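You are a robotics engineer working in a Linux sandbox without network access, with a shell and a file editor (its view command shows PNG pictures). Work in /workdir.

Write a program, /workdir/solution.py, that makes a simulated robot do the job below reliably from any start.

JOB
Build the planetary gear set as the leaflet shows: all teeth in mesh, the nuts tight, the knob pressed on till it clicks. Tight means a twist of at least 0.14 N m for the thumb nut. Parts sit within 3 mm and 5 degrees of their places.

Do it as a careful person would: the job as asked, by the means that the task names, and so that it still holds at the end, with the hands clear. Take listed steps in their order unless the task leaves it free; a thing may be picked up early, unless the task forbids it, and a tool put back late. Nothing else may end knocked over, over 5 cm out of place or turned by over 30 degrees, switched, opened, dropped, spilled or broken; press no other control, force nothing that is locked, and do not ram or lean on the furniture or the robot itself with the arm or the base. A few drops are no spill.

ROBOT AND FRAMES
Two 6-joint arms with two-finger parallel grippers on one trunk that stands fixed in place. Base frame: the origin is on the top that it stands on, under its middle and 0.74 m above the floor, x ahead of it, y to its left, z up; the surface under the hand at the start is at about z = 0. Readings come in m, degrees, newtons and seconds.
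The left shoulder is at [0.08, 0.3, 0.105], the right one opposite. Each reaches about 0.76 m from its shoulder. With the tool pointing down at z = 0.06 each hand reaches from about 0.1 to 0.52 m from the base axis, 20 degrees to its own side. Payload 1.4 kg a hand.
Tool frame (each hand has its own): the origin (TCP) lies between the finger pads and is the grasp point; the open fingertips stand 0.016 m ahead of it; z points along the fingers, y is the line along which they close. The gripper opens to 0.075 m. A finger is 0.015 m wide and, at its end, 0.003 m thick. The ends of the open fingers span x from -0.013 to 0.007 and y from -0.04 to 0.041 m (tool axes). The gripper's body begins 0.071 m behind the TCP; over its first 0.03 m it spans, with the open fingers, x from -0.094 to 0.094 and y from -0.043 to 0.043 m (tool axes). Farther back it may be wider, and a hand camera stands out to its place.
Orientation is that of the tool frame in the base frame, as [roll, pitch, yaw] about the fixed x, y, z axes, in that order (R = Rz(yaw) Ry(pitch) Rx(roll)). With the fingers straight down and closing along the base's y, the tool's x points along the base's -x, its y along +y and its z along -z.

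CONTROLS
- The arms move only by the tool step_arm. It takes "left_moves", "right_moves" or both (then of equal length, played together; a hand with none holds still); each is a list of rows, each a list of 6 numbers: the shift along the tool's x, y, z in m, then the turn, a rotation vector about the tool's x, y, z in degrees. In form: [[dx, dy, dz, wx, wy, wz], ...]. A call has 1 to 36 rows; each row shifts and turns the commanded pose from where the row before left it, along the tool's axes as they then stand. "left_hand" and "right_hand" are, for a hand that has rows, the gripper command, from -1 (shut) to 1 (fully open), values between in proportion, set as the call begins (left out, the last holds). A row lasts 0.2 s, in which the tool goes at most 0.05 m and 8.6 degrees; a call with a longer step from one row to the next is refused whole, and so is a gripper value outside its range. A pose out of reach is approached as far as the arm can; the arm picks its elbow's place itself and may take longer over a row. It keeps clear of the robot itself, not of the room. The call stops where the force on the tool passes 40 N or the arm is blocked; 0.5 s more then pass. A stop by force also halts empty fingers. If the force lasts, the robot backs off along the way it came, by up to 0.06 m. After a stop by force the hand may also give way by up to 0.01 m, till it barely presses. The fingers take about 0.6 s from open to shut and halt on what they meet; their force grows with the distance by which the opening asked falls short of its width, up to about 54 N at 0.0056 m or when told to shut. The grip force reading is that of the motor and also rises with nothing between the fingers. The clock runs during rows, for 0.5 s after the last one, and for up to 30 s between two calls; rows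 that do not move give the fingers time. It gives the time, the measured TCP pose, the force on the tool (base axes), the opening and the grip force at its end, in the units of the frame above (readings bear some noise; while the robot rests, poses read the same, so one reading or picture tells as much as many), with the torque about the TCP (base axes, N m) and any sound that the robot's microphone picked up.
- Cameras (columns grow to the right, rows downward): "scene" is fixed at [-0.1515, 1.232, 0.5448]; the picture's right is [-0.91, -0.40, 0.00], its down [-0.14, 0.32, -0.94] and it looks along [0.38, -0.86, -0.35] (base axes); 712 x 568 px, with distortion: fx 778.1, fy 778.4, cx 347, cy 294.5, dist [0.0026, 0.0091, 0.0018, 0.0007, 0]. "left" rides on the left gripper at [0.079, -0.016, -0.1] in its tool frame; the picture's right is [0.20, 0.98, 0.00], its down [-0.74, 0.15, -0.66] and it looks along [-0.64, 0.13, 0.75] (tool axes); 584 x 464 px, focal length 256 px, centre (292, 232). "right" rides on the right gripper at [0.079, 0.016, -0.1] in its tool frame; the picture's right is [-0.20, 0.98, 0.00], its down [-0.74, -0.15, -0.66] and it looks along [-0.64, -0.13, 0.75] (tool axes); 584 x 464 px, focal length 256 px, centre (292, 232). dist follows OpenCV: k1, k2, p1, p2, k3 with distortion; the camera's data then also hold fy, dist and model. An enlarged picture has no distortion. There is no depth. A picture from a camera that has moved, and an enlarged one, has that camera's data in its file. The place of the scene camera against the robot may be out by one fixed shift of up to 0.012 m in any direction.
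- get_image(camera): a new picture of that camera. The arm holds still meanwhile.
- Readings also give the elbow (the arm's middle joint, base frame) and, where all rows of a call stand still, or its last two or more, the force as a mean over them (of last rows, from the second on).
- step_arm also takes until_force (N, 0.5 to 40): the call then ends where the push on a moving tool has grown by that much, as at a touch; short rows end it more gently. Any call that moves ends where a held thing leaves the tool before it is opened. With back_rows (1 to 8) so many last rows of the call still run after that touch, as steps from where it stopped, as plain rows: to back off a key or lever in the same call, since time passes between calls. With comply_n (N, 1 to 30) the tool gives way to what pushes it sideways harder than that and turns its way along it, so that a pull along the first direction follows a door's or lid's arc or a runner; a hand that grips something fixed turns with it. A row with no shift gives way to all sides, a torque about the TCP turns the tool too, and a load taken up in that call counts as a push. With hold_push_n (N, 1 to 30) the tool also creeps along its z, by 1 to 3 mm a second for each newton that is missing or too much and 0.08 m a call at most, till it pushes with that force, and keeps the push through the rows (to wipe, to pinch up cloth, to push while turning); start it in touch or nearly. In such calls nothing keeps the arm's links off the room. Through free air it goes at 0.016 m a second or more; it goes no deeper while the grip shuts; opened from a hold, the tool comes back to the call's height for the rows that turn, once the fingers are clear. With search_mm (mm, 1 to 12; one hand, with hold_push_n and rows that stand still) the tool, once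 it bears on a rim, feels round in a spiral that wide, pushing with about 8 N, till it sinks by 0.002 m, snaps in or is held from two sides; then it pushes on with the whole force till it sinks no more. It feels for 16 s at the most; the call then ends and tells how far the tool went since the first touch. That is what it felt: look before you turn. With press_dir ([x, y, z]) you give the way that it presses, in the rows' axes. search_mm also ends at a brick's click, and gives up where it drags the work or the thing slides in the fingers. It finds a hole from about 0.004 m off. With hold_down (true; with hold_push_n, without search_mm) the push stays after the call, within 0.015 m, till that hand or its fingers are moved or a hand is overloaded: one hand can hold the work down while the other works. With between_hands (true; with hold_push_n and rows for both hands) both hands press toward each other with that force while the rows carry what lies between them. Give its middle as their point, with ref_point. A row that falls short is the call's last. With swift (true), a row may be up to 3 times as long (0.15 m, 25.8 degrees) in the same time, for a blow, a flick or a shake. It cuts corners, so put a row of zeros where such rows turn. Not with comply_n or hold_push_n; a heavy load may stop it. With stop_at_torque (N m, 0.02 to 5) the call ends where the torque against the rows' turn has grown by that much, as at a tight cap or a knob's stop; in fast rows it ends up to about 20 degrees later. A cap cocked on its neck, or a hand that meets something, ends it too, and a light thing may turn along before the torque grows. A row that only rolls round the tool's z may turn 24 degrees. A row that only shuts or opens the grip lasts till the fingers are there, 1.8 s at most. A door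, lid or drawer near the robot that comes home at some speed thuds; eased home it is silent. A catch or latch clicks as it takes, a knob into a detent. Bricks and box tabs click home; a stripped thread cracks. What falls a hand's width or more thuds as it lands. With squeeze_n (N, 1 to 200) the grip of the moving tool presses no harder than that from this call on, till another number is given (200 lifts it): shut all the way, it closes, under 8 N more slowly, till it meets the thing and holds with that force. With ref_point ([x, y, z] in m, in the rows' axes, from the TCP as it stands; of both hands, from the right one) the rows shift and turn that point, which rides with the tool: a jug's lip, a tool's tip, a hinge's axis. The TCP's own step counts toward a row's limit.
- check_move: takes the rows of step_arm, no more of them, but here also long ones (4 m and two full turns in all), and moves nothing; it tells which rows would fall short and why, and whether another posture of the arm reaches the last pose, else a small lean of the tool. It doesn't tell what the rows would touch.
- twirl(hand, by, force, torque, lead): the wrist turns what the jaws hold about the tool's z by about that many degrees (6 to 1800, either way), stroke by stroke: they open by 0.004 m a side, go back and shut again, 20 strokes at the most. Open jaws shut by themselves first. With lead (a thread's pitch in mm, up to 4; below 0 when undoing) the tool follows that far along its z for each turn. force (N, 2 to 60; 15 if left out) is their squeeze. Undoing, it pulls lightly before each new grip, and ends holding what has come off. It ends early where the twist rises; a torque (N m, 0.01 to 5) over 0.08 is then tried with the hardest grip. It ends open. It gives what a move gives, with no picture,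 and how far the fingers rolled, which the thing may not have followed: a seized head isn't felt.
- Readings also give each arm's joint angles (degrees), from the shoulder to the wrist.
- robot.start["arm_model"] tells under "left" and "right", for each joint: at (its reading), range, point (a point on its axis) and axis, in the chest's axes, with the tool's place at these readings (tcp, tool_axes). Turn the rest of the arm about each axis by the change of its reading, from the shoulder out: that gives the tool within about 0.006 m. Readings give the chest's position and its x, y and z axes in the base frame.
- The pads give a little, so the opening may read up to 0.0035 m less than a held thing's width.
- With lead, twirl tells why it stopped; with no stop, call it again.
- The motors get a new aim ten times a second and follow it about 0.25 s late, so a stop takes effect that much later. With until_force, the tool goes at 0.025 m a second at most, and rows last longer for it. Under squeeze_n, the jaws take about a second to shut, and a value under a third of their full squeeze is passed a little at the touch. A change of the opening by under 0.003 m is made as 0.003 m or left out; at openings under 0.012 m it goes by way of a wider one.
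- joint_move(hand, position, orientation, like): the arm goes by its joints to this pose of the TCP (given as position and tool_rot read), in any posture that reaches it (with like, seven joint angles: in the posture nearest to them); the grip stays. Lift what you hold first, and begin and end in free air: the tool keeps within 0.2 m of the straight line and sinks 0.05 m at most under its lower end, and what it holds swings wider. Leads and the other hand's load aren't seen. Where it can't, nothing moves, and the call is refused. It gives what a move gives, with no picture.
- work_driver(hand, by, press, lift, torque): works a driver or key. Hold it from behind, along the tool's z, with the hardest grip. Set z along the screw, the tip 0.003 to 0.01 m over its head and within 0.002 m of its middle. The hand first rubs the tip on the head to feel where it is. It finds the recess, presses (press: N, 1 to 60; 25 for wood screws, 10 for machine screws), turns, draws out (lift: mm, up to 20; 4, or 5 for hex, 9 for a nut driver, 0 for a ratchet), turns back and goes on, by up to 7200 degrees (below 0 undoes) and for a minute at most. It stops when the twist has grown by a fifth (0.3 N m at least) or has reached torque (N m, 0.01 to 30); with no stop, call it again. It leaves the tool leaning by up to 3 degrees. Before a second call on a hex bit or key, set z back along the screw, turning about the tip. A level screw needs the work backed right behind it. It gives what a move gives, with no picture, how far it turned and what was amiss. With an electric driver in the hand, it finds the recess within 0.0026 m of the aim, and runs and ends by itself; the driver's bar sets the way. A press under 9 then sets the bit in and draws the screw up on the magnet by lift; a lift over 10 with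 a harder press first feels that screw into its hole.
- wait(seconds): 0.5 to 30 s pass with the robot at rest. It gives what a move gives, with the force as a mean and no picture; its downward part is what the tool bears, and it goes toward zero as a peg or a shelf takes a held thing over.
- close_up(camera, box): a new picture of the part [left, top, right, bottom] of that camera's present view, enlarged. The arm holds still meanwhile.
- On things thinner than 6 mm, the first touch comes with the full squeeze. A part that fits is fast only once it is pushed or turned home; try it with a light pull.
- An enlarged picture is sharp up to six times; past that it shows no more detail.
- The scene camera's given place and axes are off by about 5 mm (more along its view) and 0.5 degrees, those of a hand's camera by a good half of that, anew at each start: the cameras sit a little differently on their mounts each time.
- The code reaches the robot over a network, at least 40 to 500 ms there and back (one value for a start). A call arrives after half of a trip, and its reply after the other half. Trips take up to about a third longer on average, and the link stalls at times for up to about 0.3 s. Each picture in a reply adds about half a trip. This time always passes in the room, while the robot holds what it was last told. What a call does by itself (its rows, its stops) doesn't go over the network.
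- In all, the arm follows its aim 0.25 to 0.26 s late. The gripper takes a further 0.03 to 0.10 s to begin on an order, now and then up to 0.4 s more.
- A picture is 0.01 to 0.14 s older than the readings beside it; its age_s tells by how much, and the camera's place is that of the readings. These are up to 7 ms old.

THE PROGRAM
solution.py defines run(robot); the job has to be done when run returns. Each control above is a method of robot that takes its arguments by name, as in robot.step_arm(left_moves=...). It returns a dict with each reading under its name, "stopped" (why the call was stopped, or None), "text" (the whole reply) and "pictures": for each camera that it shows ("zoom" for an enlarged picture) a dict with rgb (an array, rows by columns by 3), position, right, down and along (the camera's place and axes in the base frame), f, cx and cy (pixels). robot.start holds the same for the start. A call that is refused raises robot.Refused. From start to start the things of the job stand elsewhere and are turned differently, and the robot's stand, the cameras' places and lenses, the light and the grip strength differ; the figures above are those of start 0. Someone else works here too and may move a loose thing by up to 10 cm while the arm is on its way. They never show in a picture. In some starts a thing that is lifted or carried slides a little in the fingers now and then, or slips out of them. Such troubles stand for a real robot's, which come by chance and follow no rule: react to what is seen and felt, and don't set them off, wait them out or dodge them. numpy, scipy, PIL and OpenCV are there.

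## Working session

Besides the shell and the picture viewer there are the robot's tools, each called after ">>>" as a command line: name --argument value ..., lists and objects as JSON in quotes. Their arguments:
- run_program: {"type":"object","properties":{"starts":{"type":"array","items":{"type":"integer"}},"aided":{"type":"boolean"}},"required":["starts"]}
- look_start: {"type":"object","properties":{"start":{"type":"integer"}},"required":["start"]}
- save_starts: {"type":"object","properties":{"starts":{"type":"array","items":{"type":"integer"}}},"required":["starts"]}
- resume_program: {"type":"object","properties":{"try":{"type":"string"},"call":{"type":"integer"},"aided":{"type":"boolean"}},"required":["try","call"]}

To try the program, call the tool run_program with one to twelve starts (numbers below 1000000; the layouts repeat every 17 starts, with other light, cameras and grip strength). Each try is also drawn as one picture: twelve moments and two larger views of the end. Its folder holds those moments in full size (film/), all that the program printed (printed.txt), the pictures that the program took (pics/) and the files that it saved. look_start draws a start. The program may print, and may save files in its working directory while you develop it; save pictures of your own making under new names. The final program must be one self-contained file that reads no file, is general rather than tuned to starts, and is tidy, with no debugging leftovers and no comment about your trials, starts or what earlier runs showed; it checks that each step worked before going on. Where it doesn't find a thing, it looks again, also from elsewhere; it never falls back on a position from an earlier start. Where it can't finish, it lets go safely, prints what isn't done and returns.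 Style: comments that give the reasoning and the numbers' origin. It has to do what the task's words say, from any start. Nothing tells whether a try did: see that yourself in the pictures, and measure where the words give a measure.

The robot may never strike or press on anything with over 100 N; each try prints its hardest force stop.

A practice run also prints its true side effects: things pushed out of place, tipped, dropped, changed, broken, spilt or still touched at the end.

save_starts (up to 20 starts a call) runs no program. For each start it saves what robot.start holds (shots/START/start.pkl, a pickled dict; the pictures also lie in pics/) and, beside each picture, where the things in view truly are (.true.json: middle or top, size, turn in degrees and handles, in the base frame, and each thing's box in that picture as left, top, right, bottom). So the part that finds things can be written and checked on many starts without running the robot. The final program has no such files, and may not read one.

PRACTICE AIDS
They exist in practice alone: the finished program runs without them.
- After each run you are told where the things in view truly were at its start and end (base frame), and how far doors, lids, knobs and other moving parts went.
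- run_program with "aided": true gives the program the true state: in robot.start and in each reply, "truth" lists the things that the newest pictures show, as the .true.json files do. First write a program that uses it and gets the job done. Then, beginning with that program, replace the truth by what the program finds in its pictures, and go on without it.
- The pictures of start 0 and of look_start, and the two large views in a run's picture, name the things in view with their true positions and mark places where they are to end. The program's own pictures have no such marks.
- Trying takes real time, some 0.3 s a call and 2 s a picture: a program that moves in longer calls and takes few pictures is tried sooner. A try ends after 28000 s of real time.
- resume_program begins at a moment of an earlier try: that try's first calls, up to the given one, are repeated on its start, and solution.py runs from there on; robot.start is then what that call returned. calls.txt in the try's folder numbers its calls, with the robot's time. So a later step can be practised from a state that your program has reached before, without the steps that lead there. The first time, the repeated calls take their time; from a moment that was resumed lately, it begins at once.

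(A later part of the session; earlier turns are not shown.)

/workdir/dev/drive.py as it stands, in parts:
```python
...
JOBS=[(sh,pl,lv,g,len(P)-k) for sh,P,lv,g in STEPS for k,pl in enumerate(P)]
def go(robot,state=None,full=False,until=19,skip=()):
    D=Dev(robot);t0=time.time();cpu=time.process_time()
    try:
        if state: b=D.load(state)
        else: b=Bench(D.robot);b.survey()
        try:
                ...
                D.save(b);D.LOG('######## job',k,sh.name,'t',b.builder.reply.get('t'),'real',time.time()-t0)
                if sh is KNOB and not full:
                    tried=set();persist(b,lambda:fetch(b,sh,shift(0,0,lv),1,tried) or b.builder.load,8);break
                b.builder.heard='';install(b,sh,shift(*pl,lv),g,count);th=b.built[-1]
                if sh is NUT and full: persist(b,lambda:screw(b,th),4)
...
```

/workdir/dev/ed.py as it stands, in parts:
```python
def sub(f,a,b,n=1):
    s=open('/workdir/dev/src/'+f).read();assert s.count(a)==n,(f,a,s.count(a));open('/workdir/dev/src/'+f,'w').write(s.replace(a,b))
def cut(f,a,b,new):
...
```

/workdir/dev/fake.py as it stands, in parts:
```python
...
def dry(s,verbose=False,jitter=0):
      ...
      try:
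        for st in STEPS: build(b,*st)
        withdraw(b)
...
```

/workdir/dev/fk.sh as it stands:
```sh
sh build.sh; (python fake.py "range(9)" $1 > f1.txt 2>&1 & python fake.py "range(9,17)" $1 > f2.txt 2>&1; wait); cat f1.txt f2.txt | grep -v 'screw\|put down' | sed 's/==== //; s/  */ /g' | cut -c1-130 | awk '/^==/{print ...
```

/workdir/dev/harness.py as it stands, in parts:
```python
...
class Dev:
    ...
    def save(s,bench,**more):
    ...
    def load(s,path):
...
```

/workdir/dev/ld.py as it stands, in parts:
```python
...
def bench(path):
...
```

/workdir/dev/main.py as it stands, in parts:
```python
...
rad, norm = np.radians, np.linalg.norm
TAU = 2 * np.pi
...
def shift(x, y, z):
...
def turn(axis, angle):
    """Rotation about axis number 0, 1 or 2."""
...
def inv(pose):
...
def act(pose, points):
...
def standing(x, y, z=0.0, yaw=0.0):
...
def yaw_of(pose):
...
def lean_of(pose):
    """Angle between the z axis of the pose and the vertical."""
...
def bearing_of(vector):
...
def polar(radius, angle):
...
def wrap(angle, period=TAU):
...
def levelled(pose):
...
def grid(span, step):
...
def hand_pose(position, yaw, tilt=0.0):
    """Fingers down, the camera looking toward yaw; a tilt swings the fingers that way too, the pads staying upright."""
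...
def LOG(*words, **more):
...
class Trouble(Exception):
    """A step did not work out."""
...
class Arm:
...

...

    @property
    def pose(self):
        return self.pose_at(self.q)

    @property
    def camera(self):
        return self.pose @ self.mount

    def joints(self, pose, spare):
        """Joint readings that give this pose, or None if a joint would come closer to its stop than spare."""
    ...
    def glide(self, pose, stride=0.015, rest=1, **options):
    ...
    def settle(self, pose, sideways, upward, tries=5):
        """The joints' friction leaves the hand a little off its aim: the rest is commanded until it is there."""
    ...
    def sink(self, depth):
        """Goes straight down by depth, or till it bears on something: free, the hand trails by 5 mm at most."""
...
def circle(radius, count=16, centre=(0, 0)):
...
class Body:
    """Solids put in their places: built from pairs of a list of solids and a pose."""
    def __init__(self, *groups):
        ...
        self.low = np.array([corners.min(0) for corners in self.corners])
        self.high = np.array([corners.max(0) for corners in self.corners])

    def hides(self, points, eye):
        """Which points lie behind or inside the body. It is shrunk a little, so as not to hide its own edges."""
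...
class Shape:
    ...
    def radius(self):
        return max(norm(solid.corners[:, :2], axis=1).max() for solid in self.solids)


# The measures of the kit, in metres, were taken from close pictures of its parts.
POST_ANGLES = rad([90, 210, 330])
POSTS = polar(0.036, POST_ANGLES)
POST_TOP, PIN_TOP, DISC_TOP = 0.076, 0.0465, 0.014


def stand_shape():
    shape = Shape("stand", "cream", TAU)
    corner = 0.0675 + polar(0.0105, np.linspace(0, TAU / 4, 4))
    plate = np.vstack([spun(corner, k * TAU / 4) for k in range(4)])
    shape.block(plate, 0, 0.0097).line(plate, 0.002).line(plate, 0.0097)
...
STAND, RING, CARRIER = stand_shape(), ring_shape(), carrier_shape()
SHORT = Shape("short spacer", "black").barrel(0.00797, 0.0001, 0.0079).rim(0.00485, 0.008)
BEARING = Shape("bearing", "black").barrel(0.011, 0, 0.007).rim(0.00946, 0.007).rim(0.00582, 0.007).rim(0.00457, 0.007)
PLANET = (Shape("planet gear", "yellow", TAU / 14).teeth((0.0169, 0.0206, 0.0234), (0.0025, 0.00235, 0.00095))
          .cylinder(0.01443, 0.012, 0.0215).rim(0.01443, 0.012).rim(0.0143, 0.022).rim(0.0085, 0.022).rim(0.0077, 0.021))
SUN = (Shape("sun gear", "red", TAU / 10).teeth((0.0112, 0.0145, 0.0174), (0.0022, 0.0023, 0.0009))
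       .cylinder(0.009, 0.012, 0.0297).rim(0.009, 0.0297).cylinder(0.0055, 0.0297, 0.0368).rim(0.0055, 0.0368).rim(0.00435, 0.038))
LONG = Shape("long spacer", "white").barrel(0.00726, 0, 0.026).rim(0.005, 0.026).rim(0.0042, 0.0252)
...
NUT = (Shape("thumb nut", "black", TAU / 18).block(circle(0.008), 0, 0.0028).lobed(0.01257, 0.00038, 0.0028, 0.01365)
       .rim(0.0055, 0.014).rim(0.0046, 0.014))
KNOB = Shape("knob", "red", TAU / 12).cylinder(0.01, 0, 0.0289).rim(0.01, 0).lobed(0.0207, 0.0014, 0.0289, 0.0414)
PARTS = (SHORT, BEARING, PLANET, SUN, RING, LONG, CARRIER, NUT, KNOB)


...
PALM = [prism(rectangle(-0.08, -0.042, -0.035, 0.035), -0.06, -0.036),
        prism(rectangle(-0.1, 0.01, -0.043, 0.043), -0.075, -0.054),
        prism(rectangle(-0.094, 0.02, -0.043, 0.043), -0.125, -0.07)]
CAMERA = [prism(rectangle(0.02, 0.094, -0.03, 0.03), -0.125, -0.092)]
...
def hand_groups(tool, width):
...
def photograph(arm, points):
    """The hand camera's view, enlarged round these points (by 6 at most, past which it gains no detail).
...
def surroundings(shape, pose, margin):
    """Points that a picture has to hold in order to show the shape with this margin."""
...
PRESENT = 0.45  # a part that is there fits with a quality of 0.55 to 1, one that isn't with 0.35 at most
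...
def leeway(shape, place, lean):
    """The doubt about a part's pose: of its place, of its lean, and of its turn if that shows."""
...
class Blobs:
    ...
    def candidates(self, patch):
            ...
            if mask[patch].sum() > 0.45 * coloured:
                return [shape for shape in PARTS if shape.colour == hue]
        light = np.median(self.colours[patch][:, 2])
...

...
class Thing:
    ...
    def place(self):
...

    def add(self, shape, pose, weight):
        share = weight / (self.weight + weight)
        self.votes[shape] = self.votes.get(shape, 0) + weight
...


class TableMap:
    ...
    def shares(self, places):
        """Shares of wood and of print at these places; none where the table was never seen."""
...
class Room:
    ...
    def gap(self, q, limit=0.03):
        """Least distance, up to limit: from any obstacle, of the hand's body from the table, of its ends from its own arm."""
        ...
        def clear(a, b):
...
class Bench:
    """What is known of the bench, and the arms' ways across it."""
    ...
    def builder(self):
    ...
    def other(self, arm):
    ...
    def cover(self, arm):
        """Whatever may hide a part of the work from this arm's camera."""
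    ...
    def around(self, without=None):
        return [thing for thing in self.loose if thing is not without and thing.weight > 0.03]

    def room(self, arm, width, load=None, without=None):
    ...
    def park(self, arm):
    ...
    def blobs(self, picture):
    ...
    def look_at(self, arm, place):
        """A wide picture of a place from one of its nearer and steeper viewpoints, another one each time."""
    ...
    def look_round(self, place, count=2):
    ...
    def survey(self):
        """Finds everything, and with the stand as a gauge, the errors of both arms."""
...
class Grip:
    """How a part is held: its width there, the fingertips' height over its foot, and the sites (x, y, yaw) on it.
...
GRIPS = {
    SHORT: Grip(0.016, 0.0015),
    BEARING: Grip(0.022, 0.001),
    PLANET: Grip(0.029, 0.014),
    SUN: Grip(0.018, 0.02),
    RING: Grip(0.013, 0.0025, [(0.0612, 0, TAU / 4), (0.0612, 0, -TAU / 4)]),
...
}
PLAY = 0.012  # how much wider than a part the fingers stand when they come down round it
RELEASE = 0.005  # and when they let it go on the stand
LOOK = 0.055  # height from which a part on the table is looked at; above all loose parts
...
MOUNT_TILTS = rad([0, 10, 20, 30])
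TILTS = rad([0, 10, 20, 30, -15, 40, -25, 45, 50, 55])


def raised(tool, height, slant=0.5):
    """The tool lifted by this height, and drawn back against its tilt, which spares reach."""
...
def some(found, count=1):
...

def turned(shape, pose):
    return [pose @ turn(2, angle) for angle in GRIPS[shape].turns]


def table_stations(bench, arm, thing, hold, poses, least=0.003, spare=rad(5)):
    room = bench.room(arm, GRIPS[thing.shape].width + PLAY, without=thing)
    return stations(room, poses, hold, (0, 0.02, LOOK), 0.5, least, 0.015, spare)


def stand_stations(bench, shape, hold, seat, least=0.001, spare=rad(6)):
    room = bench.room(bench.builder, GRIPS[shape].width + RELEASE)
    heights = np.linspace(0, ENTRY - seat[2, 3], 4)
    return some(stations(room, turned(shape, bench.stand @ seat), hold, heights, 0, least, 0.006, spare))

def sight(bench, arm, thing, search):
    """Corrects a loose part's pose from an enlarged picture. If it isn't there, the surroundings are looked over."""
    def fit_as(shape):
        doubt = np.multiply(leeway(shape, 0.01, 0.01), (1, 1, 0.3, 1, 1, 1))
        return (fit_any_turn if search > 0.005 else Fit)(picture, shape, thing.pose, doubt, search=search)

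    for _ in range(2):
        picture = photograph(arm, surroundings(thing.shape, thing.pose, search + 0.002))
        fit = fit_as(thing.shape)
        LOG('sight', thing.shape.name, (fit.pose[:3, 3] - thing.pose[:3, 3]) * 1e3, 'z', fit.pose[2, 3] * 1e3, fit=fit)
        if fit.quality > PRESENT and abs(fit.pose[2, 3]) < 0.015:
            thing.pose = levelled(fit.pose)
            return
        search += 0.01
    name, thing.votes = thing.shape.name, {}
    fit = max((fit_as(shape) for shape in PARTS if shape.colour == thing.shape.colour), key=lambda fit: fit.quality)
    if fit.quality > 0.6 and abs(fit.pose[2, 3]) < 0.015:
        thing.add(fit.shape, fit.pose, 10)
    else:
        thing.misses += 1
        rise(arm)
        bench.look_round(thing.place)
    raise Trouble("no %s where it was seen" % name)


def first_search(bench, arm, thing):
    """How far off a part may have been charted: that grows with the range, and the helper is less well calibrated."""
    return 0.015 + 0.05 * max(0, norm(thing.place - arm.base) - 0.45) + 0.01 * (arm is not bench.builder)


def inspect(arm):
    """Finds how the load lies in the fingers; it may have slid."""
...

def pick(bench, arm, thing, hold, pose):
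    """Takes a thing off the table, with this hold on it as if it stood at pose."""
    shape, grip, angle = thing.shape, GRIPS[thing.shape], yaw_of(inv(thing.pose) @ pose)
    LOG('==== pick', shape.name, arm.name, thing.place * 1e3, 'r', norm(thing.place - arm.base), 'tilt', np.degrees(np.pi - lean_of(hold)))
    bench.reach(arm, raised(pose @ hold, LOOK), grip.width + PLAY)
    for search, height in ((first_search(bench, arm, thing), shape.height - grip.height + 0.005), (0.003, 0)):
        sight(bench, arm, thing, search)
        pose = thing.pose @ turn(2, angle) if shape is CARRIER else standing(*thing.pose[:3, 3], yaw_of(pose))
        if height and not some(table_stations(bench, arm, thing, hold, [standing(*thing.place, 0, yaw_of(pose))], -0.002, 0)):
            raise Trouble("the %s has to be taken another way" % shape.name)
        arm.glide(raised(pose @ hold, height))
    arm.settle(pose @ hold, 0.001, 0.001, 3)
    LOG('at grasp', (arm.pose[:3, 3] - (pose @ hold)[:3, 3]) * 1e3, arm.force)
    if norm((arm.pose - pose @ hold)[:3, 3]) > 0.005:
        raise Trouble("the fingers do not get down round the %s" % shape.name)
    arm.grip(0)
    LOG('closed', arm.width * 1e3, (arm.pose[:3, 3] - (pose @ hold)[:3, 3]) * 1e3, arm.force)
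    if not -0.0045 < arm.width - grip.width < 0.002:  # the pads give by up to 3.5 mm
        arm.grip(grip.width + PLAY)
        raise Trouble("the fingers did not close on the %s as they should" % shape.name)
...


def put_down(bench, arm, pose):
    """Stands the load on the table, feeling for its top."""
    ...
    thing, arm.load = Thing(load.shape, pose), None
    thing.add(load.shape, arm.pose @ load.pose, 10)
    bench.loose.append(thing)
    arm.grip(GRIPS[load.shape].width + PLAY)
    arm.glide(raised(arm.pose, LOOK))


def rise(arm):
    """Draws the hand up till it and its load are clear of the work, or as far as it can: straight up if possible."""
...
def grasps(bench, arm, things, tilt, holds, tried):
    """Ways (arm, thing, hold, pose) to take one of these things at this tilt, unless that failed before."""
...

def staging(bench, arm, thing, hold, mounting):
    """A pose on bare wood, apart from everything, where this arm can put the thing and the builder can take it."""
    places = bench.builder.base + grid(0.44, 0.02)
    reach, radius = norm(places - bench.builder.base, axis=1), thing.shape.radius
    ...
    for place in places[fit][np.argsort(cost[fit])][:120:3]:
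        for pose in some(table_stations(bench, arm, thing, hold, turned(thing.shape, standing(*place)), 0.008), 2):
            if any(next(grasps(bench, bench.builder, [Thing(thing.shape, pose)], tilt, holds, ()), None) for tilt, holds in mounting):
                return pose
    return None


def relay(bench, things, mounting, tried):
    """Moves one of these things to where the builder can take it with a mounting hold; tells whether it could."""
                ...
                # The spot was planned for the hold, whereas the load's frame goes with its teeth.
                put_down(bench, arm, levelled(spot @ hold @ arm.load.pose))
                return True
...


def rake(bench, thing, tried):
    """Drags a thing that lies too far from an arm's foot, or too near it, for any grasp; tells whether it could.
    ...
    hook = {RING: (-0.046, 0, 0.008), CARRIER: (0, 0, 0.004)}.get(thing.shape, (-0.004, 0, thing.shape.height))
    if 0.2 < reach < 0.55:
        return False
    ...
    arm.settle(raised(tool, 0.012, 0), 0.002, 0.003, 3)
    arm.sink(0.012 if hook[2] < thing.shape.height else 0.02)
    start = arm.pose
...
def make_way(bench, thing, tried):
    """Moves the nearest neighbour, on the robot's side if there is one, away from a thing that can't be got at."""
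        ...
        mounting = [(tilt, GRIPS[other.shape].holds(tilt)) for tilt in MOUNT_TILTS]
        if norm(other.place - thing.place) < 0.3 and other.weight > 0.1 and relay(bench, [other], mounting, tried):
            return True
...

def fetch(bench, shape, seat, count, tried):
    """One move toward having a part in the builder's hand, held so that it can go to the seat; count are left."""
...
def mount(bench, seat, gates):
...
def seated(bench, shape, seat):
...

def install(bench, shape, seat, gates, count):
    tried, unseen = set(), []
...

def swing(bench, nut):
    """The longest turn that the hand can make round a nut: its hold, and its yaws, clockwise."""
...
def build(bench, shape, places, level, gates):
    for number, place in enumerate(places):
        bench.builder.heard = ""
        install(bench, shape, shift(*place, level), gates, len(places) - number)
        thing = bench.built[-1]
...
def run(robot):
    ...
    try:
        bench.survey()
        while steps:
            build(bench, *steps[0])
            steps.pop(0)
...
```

```bash
cd /workdir/dev; cat > /tmp/e1.py <<'E'
import sys;sys.path.insert(0,'/workdir/dev')
from ed import *
# shapes
sub('30_shapes.py','''        return max(norm(solid.corners[:, :2], axis=1).max() for solid in self.solids)

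''','''        return max(norm(solid.corners[:, :2], axis=1).max() for solid in self.solids)

    @property
    def waist(self):
        """The height of the middle of its widest part."""
        return max(self.solids, key=lambda solid: norm(solid.corners[:, :2], axis=1).max()).corners[:, 2].mean()

    def lying(self, lean):
        """Its pose where it touches the table at this lean, with its waist over the origin."""
        pose = turn(1, lean) @ shift(0, 0, -self.waist)
        return shift(0, 0, -Body((self.solids, pose)).bottom) @ pose

''')
sub('30_shapes.py','''        self.high = np.array([corners.max(0) for corners in self.corners])
''','''        self.high = np.array([corners.max(0) for corners in self.corners])
        self.bottom, self.top = self.low[:, 2].min(), self.high[:, 2].max()
''')
sub('30_shapes.py','''PARTS = (SHORT, BEARING, PLANET, SUN, RING, LONG, CARRIER, NUT, KNOB)
''','''KIT = {SHORT: 3, BEARING: 3, PLANET: 3, SUN: 1, RING: 1, LONG: 3, CARRIER: 1, NUT: 3, KNOB: 1}
# The leans, in degrees, at which a part can come to rest after a fall.
FALLS = {SHORT: [90], BEARING: [90], PLANET: [90, 128, 180], SUN: [90, 115], LONG: [90], NUT: [90, 180], KNOB: [69, 90, 180]}
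''')
sub('45_blobs.py','for shape in PARTS if','for shape in KIT if')
# things
sub('50_bench.py','''    def add(self, shape, pose, weight):
''','''    @property
    def fallen(self):
        return lean_of(self.pose) > rad(45)

    def add(self, shape, pose, weight):
''')
sub('60_world.py','''        return [thing for thing in self.loose if thing is not without and thing.weight > 0.03]
''','''        """The loose things, but for faint sightings and those that are only a piece of something much surer."""
        def piece(thing):
            return any(whole.weight > 4 * thing.weight and norm(whole.place - thing.place) < whole.shape.radius + 0.005
                       for whole in self.loose)
        return [thing for thing in self.loose if thing is not without and thing.weight > 0.03 and not piece(thing)]

    def spare(self, shape):
        """The likeliest things of this kind, as many as the kit has left."""
        things = sorted([thing for thing in self.around() if thing.shape is shape], key=lambda thing: (thing.misses, -thing.weight))
        return things[:KIT[shape] - sum(thing.shape is shape for thing in self.built)]

    def weed(self):
        """Forgets weak sightings that the kit has no part for, such as gleams on the wood; tells whether there were any."""
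        surplus = [thing for thing in self.around() if thing.weight < 2 and thing not in self.spare(thing.shape)]
        for thing in surplus:
            thing.votes = {}
        return bool(surplus)
''')
f='70_handle.py'
sub(f,'''def turned(shape, pose):
    return [pose @ turn(2, angle) for angle in GRIPS[shape].turns]


def table_stations(bench, arm, thing, hold, poses, least=0.003, spare=rad(5)):
    room = bench.room(arm, GRIPS[thing.shape].width + PLAY, without=thing)
''','''def turned(shape, pose):
    return [pose @ turn(2, angle) for angle in GRIPS[shape].turns]


def girth(thing):
    """A thing's width where the fingers take it. A fallen part is taken by its waist."""
    return 2 * thing.shape.radius + 0.001 if thing.fallen else GRIPS[thing.shape].width


def table_stations(bench, arm, thing, hold, poses, least=0.003, spare=rad(5)):
    room = bench.room(arm, girth(thing) + PLAY, without=thing)
''')
cut(f,'def sight(','def first_search','''def sight(bench, arm, thing, search):
    """Corrects a loose part's pose from an enlarged picture.

    If it isn't there as charted, it may be of another kind or have fallen over; else the surroundings are looked over.
    """
    shape, fallen = thing.shape, thing.fallen
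    doubt = leeway(shape, 0.01, 0.1) if fallen else np.multiply(leeway(shape, 0.01, 0.01), (1, 1, 0.3, 1, 1, 1))
    for _ in range(2):
        picture = photograph(arm, surroundings(shape, thing.pose, search + 0.002))
        fit = (fit_any_turn if search > 0.005 else Fit)(picture, shape, thing.pose, doubt, bench.cover(arm), search)
        LOG('sight', shape.name, (fit.pose[:3, 3] - thing.pose[:3, 3]) * 1e3, 'z', fit.pose[2, 3] * 1e3, fit=fit)
        if fit.quality > PRESENT and abs(fit.pose[2, 3] - thing.pose[2, 3]) < 0.015:
            thing.pose = fit.pose if fallen else levelled(fit.pose)
            return
        search += 0.01
    fit, thing.votes = identify(bench.blobs(picture), thing), {}
    rise(arm)
    if fit:
        thing.add(fit.shape, fit.pose, 10)
        if lean_of(fit.pose) > rad(45):
            thing.pose = fit.pose
    else:
        thing.misses += 1
        bench.look_round(thing.place)
    raise Trouble("the %s is not as it was seen" % shape.name)


''')
cut(f,'def pick(','    arm.settle(pose @ hold, 0.001','''def pick(bench, arm, thing, hold, pose):
    """Takes a thing off the table, with this hold on it as if it stood at pose."""
    shape, width = thing.shape, girth(thing)
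    LOG('==== pick', shape.name, arm.name, thing.place * 1e3, 'r', norm(thing.place - arm.base), 'tilt', np.degrees(np.pi - lean_of(pose @ hold)))
    bench.reach(arm, raised(pose @ hold, LOOK), width + PLAY)
    over = Body((shape.solids, pose)).top - Body(*hand_groups(pose @ hold, width)[:2]).bottom + 0.005
    for search, height in ((first_search(bench, arm, thing), over), (0.003, 0)):
        sight(bench, arm, thing, search)
        spin = yaw_of(inv(thing.pose) @ pose)
        pose = thing.pose @ turn(2, spin - wrap(spin, shape.period) if shape is CARRIER else spin)
        on_table = shift(0, 0, -Body((shape.solids, pose)).bottom) @ pose
        if height and not some(table_stations(bench, arm, thing, hold, [on_table], -0.002, 0)):
            raise Trouble("the %s has to be taken another way" % shape.name)
        arm.glide(raised(pose @ hold, height))
''')
sub(f,'''    if not -0.0045 < arm.width - grip.width < 0.002:  # the pads give by up to 3.5 mm
        arm.grip(grip.width + PLAY)''','''    if not -0.0045 < arm.width - width < 0.002:  # the pads give by up to 3.5 mm
        arm.grip(width + PLAY)''')
sub(f,'''    thing.add(load.shape, arm.pose @ load.pose, 10)
    bench.loose.append(thing)
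    arm.grip(GRIPS[load.shape].width + PLAY)
''','''    thing.add(load.shape, arm.pose @ load.pose, 10)
    bench.loose.append(thing)
    arm.grip(arm.width + 0.002 + PLAY)
''')
sub(f,'''def staging(bench, arm, thing, hold, mounting):
    """A pose on bare wood, apart from everything, where this arm can put the thing and the builder can take it."""
''','''def staging(bench, arm, thing, hold, mounting, lean=0.0):
    """A pose on bare wood, apart from everything, where this arm can put the thing and the builder can take it."""
''')
sub(f,'''        for pose in some(table_stations(bench, arm, thing, hold, turned(thing.shape, standing(*place)), 0.008), 2):
            if any(next(grasps(bench, bench.builder, [Thing(thing.shape, pose)], tilt, holds, ()), None) for tilt, holds in mounting):
''','''        poses = [standing(*place, 0, yaw) @ thing.shape.lying(lean) for yaw in HEADINGS]
        for pose in some(table_stations(bench, arm, thing, hold, poses, 0.008), 2):
            there = [Thing(thing.shape, levelled(pose))]
            if any(next(grasps(bench, bench.builder, there, tilt, holds, ()), None) for tilt, holds in mounting):
''')
sub(f,'''TILTS = rad([0, 10, 20, 30, -15, 40, -25, 45, 50, 55])
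''','''TILTS = rad([0, 10, 20, 30, -15, 40, -25, 45, 50, 55])
HEADINGS = rad(np.arange(0, 360, 15))
''')
cut(f,'def rake(','    if 0.2 < reach','''def stand_up(bench, thing, mounting, tried):
    """Turns a fallen part toward upright, taking it with the hand tilted one way and putting it down tilted the other.

    That turns it by 90 degrees at most. Short of its tipping point it rights itself; a part on its head takes two turns.
    Tells whether it could.
    """
    shape, lean, waist = thing.shape, lean_of(thing.pose), act(thing.pose, (0, 0, thing.shape.waist))
    lying, tipping = shape.lying(lean), np.arctan2(norm(shape.solids[0].corners[0, :2]), shape.waist)
    headings = HEADINGS if lean > rad(160) else [bearing_of(thing.pose[:2, 2])]
    poses = [standing(*waist[:2], 0, heading) @ lying for heading in headings]
    grip = Grip(girth(thing), max(0.001, act(lying, (0, 0, shape.waist))[2] - 0.008), [(0, 0, 0), (0, 0, np.pi)])
    for goal in [0, 0.3 * tipping, 0.6 * tipping, *rad(FALLS[shape])]:
        for arm, tilt in itertools.product(bench.arms, [*TILTS, rad(-30), rad(-35)]):
            for hold in (inv(lying) @ hold for hold in grip.holds(tilt)):
                key, tool = (arm.name, *thing.place.round(2), tilt), shape.lying(goal) @ hold
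                if key in tried or Body(*hand_groups(tool, grip.width)).bottom < -0.002 or Body((PALM + CAMERA, tool)).bottom < 0.008:
                    continue
                for pose in some(table_stations(bench, arm, thing, hold, poses)):
                    spot = staging(bench, arm, thing, hold, mounting, goal)
                    if spot is not None:
                        tried.add(key)
                        LOG('==== stand up', shape.name, np.degrees([lean, goal, tilt]))
                        pick(bench, arm, thing, hold, pose)
                        put_down(bench, arm, spot @ turn(2, yaw_of(hold @ arm.load.pose)))
                        return True
    return False


def rake(bench, thing, tried):
    """Drags the ring or the carrier from too far out, or too near an arm's foot, for any grasp; tells whether it could.

    The shut fingers reach farthest on their side, with the camera out of the table's way. They hook the ring
    inside its wall and the carrier in its hole.
    """
    arm, hook = min(bench.arms, key=lambda arm: norm(arm.base - thing.place)), HOOKS.get(thing.shape)
    reach = norm(thing.place - arm.base)
    bearing = bearing_of(thing.place - arm.base) + np.pi * (reach < 0.2)
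''')
sub(f,'    if 0.2 < reach < 0.55:','    if hook is None or 0.2 < reach < 0.55:')
sub(f,'arm.sink(0.012 if hook[2] < thing.shape.height else 0.02)','arm.sink(0.012)')
sub(f,'''PLAY = 0.012''','''HOOKS = {RING: (-0.046, 0, 0.008), CARRIER: (0, 0, 0.004)}  # where the shut fingertips go to drag them
PLAY = 0.012''')
sub(f,'''                put_down(bench, arm, levelled(spot @ hold @ arm.load.pose))''','''                put_down(bench, arm, spot @ turn(2, yaw_of(hold @ arm.load.pose)))''')
cut(f,'def fetch(',None,'''def fetch(bench, shape, mounting, tried):
    """One move toward having a part in the builder's hand. Mounting lists the holds that will do, by their tilt."""
    bench.park(bench.other(bench.builder))
    things = bench.spare(shape)
    if any(stand_up(bench, thing, mounting, tried) for thing in things if thing.fallen):
        return
    upright = [thing for thing in things if not thing.fallen]
    if upright and upright[0].misses < 2 + len(tried) % 2:
        for tilt, holds in mounting:
            for key, way in grasps(bench, bench.builder, upright, tilt, holds, tried):
                tried.add(key)
                pick(bench, *way)
                return
        if relay(bench, upright, mounting, tried) or any(rake(bench, thing, tried) for thing in upright):
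            return
    if things and (bench.weed() or any(make_way(bench, thing, tried) for thing in things if thing.misses < 2)):
        return
    bench.search(sum(key[0] == "search" for key in tried))
    tried.add(("search", len(tried)))


def hoe(bench, thing):
    """Drags a far thing in with the ring, which hangs from the level hand like a hoe's blade."""
    arm, ring = bench.builder, bench.builder.load
    held = bearing_of(inv(ring.pose)[:2, 3])
    # The blade's edge is the lowest point of the ring's top face; its x points up and its z toward the robot.
    edge = inv(ring.pose @ standing(*polar(-RING.radius, held), RING.height, held))
    room = bench.room(arm, arm.width, ring, thing)

    def at(bearing, lean, back, height):
        behind = standing(*thing.pose[:3, 3], bearing) @ shift(thing.shape.radius + 0.008 - back, 0, 0.004 + height)
        return behind @ turn(1, -TAU / 4 - lean) @ edge

    ways = itertools.product((0.14, 0.1, 0.07), rad([0, 10, -10, 20, -20]), rad([0, 4, 8, 12]))
    for pull, swerve, lean in ways:
        way = bearing_of(thing.place - arm.base) + swerve, lean
        path = [arm.joints(at(*way, back, height), rad(1)) for height in (0, 0.04) for back in np.linspace(-0.008, pull + 0.03, 8)]
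        if all(q is not None and room.gap(q) > 0.003 for q in path):
            break
    else:
        raise Trouble("the %s is out of reach" % thing.shape.name)
    LOG('==== hoe', thing.shape.name, thing.place * 1e3, pull, np.degrees([swerve, lean]))
    over = thing.shape.height + 0.008
    bench.reach(arm, at(*way, pull, max(over, 0.03)))
    inspect(arm)
    sight(bench, arm, thing, first_search(bench, arm, thing))
    arm.glide(at(*way, 0.05, over))
    arm.glide(at(*way, 0, over))
    arm.settle(at(*way, 0, 0), 0.003, 0.0015)
    LOG('behind', (arm.pose - at(*way, 0, 0))[:3, 3] * 1e3, arm.force)
    for back in np.linspace(0, pull, 5)[1:]:
        arm.glide(at(*way, back, 0), 0.008)
        LOG('  drag', (arm.pose - at(*way, back, 0))[:3, 3] * 1e3, arm.force)
    arm.glide(at(*way, pull - 0.01, 0.05))
    thing.pose, thing.votes, bench.stale = shift(*polar(0.008 - pull, way[0]), 0) @ thing.pose, {}, True
    put_down(bench, arm, ring.origin)
    bench.look_round(thing.place + polar(0.03, way[0]))
''')
sub(f,"and other.weight > 0.1 and relay(","and other.weight > 0.1 and not other.fallen and relay(")
f='80_build.py'
cut(f,'def install(','def swing','''def gather(bench):
    """Brings in whatever lies beyond the fingers' reach, while the ring is still free to serve as a hoe."""
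    tried = set()

    def task():
        far = [thing for shape in KIT if shape not in HOOKS for thing in bench.spare(shape)
               if thing.weight > 0.2 and min(norm(thing.place - arm.base) for arm in bench.arms) > 0.67]
        if far and bench.builder.load:
            hoe(bench, far[0])
        elif far:
            fetch(bench, RING, [(0.0, GRIPS[RING].holds(0.0))], tried)
        return not far

    with contextlib.suppress(Trouble):
        persist(bench, task, 12)
    recover(bench, None)


def install(bench, shape, seat, gates):
    tried, unseen = set(), []

    def task():
        if not unseen and not bench.builder.load:
            mounting = [(tilt, [hold for hold in GRIPS[shape].holds(tilt) if stand_stations(bench, shape, hold, seat)])
                        for tilt in MOUNT_TILTS]
            fetch(bench, shape, mounting, tried)
        if bench.builder.load:
            unseen.append(seat)  # even a part that slips out on the way down may land on its seat
            mount(bench, seat, gates)
        if unseen:
            done = seated(bench, shape, seat)
            unseen.clear()
            return done
        return False

    persist(bench, task, 20)


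''')
sub(f,'''    for number, place in enumerate(places):
        bench.builder.heard = ""
        install(bench, shape, shift(*place, level), gates, len(places) - number)''','''    for place in places:
        bench.builder.heard = ""
        install(bench, shape, shift(*place, level), gates)''')
sub(f,'''        bench.survey()
''','''        bench.survey()
        gather(bench)
''')
# identify, first version
s=open('/workdir/dev/src/45_blobs.py').read().rstrip('\n')+'''


def identify(blobs, thing):
    return None

'''
open('/workdir/dev/src/45_blobs.py','w').write(s)
E
python3 /tmp/e1.py; sh build.sh; python3 -c "
from main import *
for s in FALLS: print(s.name,round(s.waist*1e3,1),round(s.radius*1e3,1),round(np.degrees(np.arctan2(norm(s.solids[0].corners[0,:2]),s.waist))),s.lying(0)[:3,3].round(4))
print(RING.lying(0)[:3,3],CARRIER.lying(0)[:3,3])"; grep -n PARTS *.py | grep -v "^main" | cut -c1-80
```

```text
short spacer 4.0 8.0 63 [ 0.      0.     -0.0001]
bearing 3.5 11.0 72 [0. 0. 0.]
planet gear 6.0 22.4 75 [0. 0. 0.]
sun gear 6.0 16.4 70 [0. 0. 0.]
long spacer 13.0 7.3 29 [0. 0. 0.]
thumb nut 8.2 12.6 44 [0. 0. 0.]
knob 35.2 20.7 16 [0. 0. 0.]
[0. 0. 0.] [0. 0. 0.]
evalsv.py:14:    for sh in PARTS:
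fake.py:57:            t=Thing([x for x in PARTS if x.name==n][0],p);t.votes={t.
mklay.py:13:    for sh in PARTS:
mklay.py:26:        sh=[x for x in PARTS if x.name==a][0];cv2.circle(im,Pp(p[:2,
pics.py:26:SH={s.name:s for s in PARTS+(STAND,)}
t.py:5:        t=Thing([x for x in PARTS if x.name==n][0],p);t.votes={t.shape:1}
```

```bash
cd /workdir/dev; sed -i 's/for x in PARTS/for x in KIT/' fake.py t.py; sed -i 's/PARTS+(STAND,)/(*KIT,STAND)/' pics.py
python3 - <<'E'
s=open('drive.py').read()
s=s.replace("b=Bench(D.robot);b.survey()","b=Bench(D.robot);b.survey();D.save(b);gather(b)")
s=s.replace("install(b,sh,shift(*pl,lv),g,count)","install(b,sh,shift(*pl,lv),g)")
s=s.replace("""                if sh is KNOB and not full:
                    tried=set();persist(b,lambda:fetch(b,sh,shift(0,0,lv),1,tried) or b.builder.load,8);break
""","")
s=s.replace("def go(robot,state=None,full=False,until=19,skip=()):","def go(robot,state=None,full=False,until=19,first=None):").replace("        try:\n            for k,","        try:\n            if first: first(b,D)\n            for k,")
open('drive.py','w').write(s)
E
cat > topple.py <<'E'
"""Dev scenario: lay parts on their sides, and photograph them."""
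from drive import *
def shots(b,D,a,place,name,out):
    for yaw in (0,70):
        try:
            be=bearing_of(place-a.base)+rad(yaw)
            b.reach(a,hand_pose((*place,.085),be),.04)
            p=photograph(a,surroundings(KNOB,standing(*place),.03));D.LOG('fallen',name,picture=p)
            out.append(dict(name=name,place=place,rgb=p.rgb,f=p.f,centre=p.centre,q=p.q,width=p.width,arm=a.name,wide=False))
        except Trouble as e: print(name,e)
    for k in range(2):
        p=b.look_at(a,place);out.append(dict(name=name,place=place,rgb=p.rgb,f=p.f,centre=p.centre,q=p.q,width=p.width,arm=a.name,wide=True))
def topple(shapes):
  def first(b,D):
    a=b.builder;out=[];done=[]
    for sh in shapes:
      try:
        things=[t for t in b.spare(sh) if t not in done]
        tilt,lean=next((t,l) for t,l in ((rad(-25),rad(-85)),(rad(45),rad(85)),(rad(-15),rad(-75))) if some(grasps(b,a,things,t,GRIPS[sh].holds(t),())))
        _,(_,th,hold,pose)=next(grasps(b,a,things,tilt,GRIPS[sh].holds(tilt),()))
        pick(b,a,th,hold,pose)
        places=a.base+grid(.4,.02);r=norm(places-a.base,axis=1)
        ok=(b.table.shares(places[:,None]+circle(.05,12))[...,0].min(1)>.6)&(r>.22)&(r<.42)
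        for o in [t for t in b.around() if t.weight>1]+[Thing(STAND,b.stand)]: ok&=norm(places-o.place,axis=1)>o.shape.radius+.055
        cands=list(places[ok][b.chance.permutation(ok.sum())][:20])+[th.place]
        spot=next(p for pl in cands for up in (.004,.012,.02) for p in some(table_stations(b,a,th,hold,[standing(*pl,up,y)@sh.lying(lean) for y in HEADINGS],.004)))
        b.reach(a,raised(spot@hold,LOOK));a.glide(spot@hold);a.settle(spot@hold,.003,.002);a.load=None;a.grip(.06);a.glide(raised(a.pose,LOOK))
        place=act(spot,(0,0,sh.waist))[:2]
        t=Thing(sh,standing(*place));t.add(sh,t.pose,10);b.loose.append(t);done.append(t)
        shots(b,D,a,place,sh.name,out)
      except (Trouble,StopIteration) as e:
        print('topple',sh.name,repr(e));recover(b,None)
    pickle.dump(out,open('fallen.pkl','wb'));b.park(a);D.save(b)
  return first
E
ls /workdir/runs/030_start54 | grep state | sort -V | head -1
cat > /workdir/solution.py <<'E'
import sys
sys.path.insert(0,'/workdir/dev')
from topple import *
def run(robot): go(robot,until=0,first=topple([LONG,KNOB,SUN,NUT,PLANET,SHORT,BEARING,LONG,NUT,PLANET]))
E
sh fk.sh | cut -c1-250 | head -30
```

```text
state143.pkl

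== 0 left r 0.34 OK {'calls': 295, 'rows': 2214, 'checks': 14} 38s :: pick ring gear right [ 366. -306.] r 0.31 tilt 40.00;
== 1 right r 0.40 OK {'calls': 329, 'rows': 2450, 'checks': 14} 36s :: pick long spacer right [ 685. -431.] r 0.64 tilt 45.00; rake ring gear [ 823. -399.] 0.10 [55. 25.] 1; rake ring gear [ 728. -429.] 0.10 [45. 25.] 1;
== 2 right r 0.39 FAILED at thumb nut: it did not work out in 20 tries {'calls': 738, 'rows': 5992, 'checks': 12} 86s ::
== 3 right r 0.31 OK {'calls': 264, 'rows': 2023, 'checks': 16} 29s ::
== 4 right r 0.29 OK {'calls': 323, 'rows': 2419, 'checks': 48} 35s :: pick planet gear left [142. 226.] r 0.11 tilt 0.00; pick ring gear right [ 703. -347.] r 0.64 tilt 40.00;
== 5 right r 0.36 OK {'calls': 358, 'rows': 2570, 'checks': 11} 35s :: rake ring gear [ 770. -479.] 0.10 [45. 0.] 1; pick ring gear right [ 673. -455.] r 0.63 tilt 40.00; rake carrier [ 643. -630.] 0.10 [45. 0.] 1; pick thumb nut right [ 713. -354.] 
== 6 right r 0.32 OK {'calls': 293, 'rows': 2126, 'checks': 24} 27s :: pick ring gear right [ 652. -437.] r 0.61 tilt 40.00;
== 7 left r 0.33 OK {'calls': 294, 'rows': 2168, 'checks': 22} 29s :: pick ring gear right [ 408. -209.] r 0.36 tilt 0.00;
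== 8 right r 0.35 OK {'calls': 293, 'rows': 2101, 'checks': 13} 28s :: pick ring gear right [ 712. -446.] r 0.67 tilt 45.00;
== 9 right r 0.17 OK {'calls': 331, 'rows': 2542, 'checks': 206} 35s :: rake ring gear [ 749. -456.] 0.10 [45. 25.] 1; pick ring gear right [ 651. -477.] r 0.62 tilt 40.00; pick carrier right [ 568. -553.] r 0.57 tilt 40.00;
== 10 right r 0.29 OK {'calls': 322, 'rows': 2340, 'checks': 23} 33s :: pick ring gear right [ 663. -426.] r 0.62 tilt 40.00; pick long spacer right [ 616. -542.] r 0.61 tilt 40.00;
== 11 left r 0.28 OK {'calls': 293, 'rows': 2141, 'checks': 124} 30s :: pick thumb nut left [152. 289.] r 0.09 tilt 15.00;
== 12 right r 0.37 OK {'calls': 311, 'rows': 2439, 'checks': 21} 30s :: rake ring gear [ 744. -402.] 0.10 [45. 0.] 1; rake carrier [ 680. -574.] 0.10 [45. 0.] 1; pick carrier right [ 589. -534.] r 0.58 tilt 40.00;
== 13 right r 0.39 OK {'calls': 437, 'rows': 3206, 'checks': 5} 44s :: pick knob right [334. -27.] r 0.39 tilt 0.00; pick bearing right [432. 36.] r 0.50 tilt 40.00; rake ring gear [ 807. -389.] 0.06 [50. 0.] -1; rake ring gear [ 747. -382.] 0.10 [ 4
== 14 left r 0.32 OK {'calls': 325, 'rows': 2430, 'checks': 30} 36s :: pick ring gear right [ 519. -239.] r 0.46 tilt 0.00; pick thumb nut right [ 276. -303.] r 0.22 tilt 0.00;
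== 15 right r 0.29 OK {'calls': 293, 'rows': 2120, 'checks': 12} 31s :: pick ring gear right [ 649. -422.] r 0.60 tilt 25.00;
== 16 left r 0.34 OK {'calls': 295, 'rows': 2180, 'checks': 23} 35s :: pick ring gear right [ 520. -254.] r 0.46 tilt 40.00;
```

```bash
cd /workdir/dev; sed -i 's/        for st in STEPS: build(b,\*st)/        st=STEPS[0];gather(b)\n        for st in STEPS: build(b,*st)/' fake.py; python fake.py "[2]" | cut -c1-150 | head -30
```

```text
== 2 right r 0.39 OK {'calls': 353, 'rows': 2492, 'checks': 19} 30s
     ==== pick ring gear right [ 615. -499.] r 0.59 tilt 25.00
     ==== put down ring gear [ 260. -560.    0.]
     ==== hoe thumb nut [ 749. -629.] 0.14 [10.  8.]
     ==== put down ring gear [ 259. -562.    0.]
     ==== screw 217.50 10.00
     ==== screw 232.50 0.00
     ==== pick thumb nut right [ 621. -594.] r 0.63 tilt 40.00
     ==== put down thumb nut [ 300. -480.    0.]
     ==== screw 232.50 10.00
     ==== pick knob right [ 132. -351.] r 0.09 tilt 0.00
     ==== put down knob [ 300. -480.    0.]
```

```bash
cat > /workdir/solution.py <<'E'
import sys,os
sys.path.insert(0,'/workdir/dev')
from topple import *
def run(robot):
    s=int(os.getcwd().split('start')[-1])
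    if s%17==2: go(robot,until=0)
    else: go(robot,until=0,first=topple([LONG,KNOB,SUN,NUT,PLANET,SHORT,BEARING,LONG,NUT,PLANET]))
E
```

```text
(no output)
```

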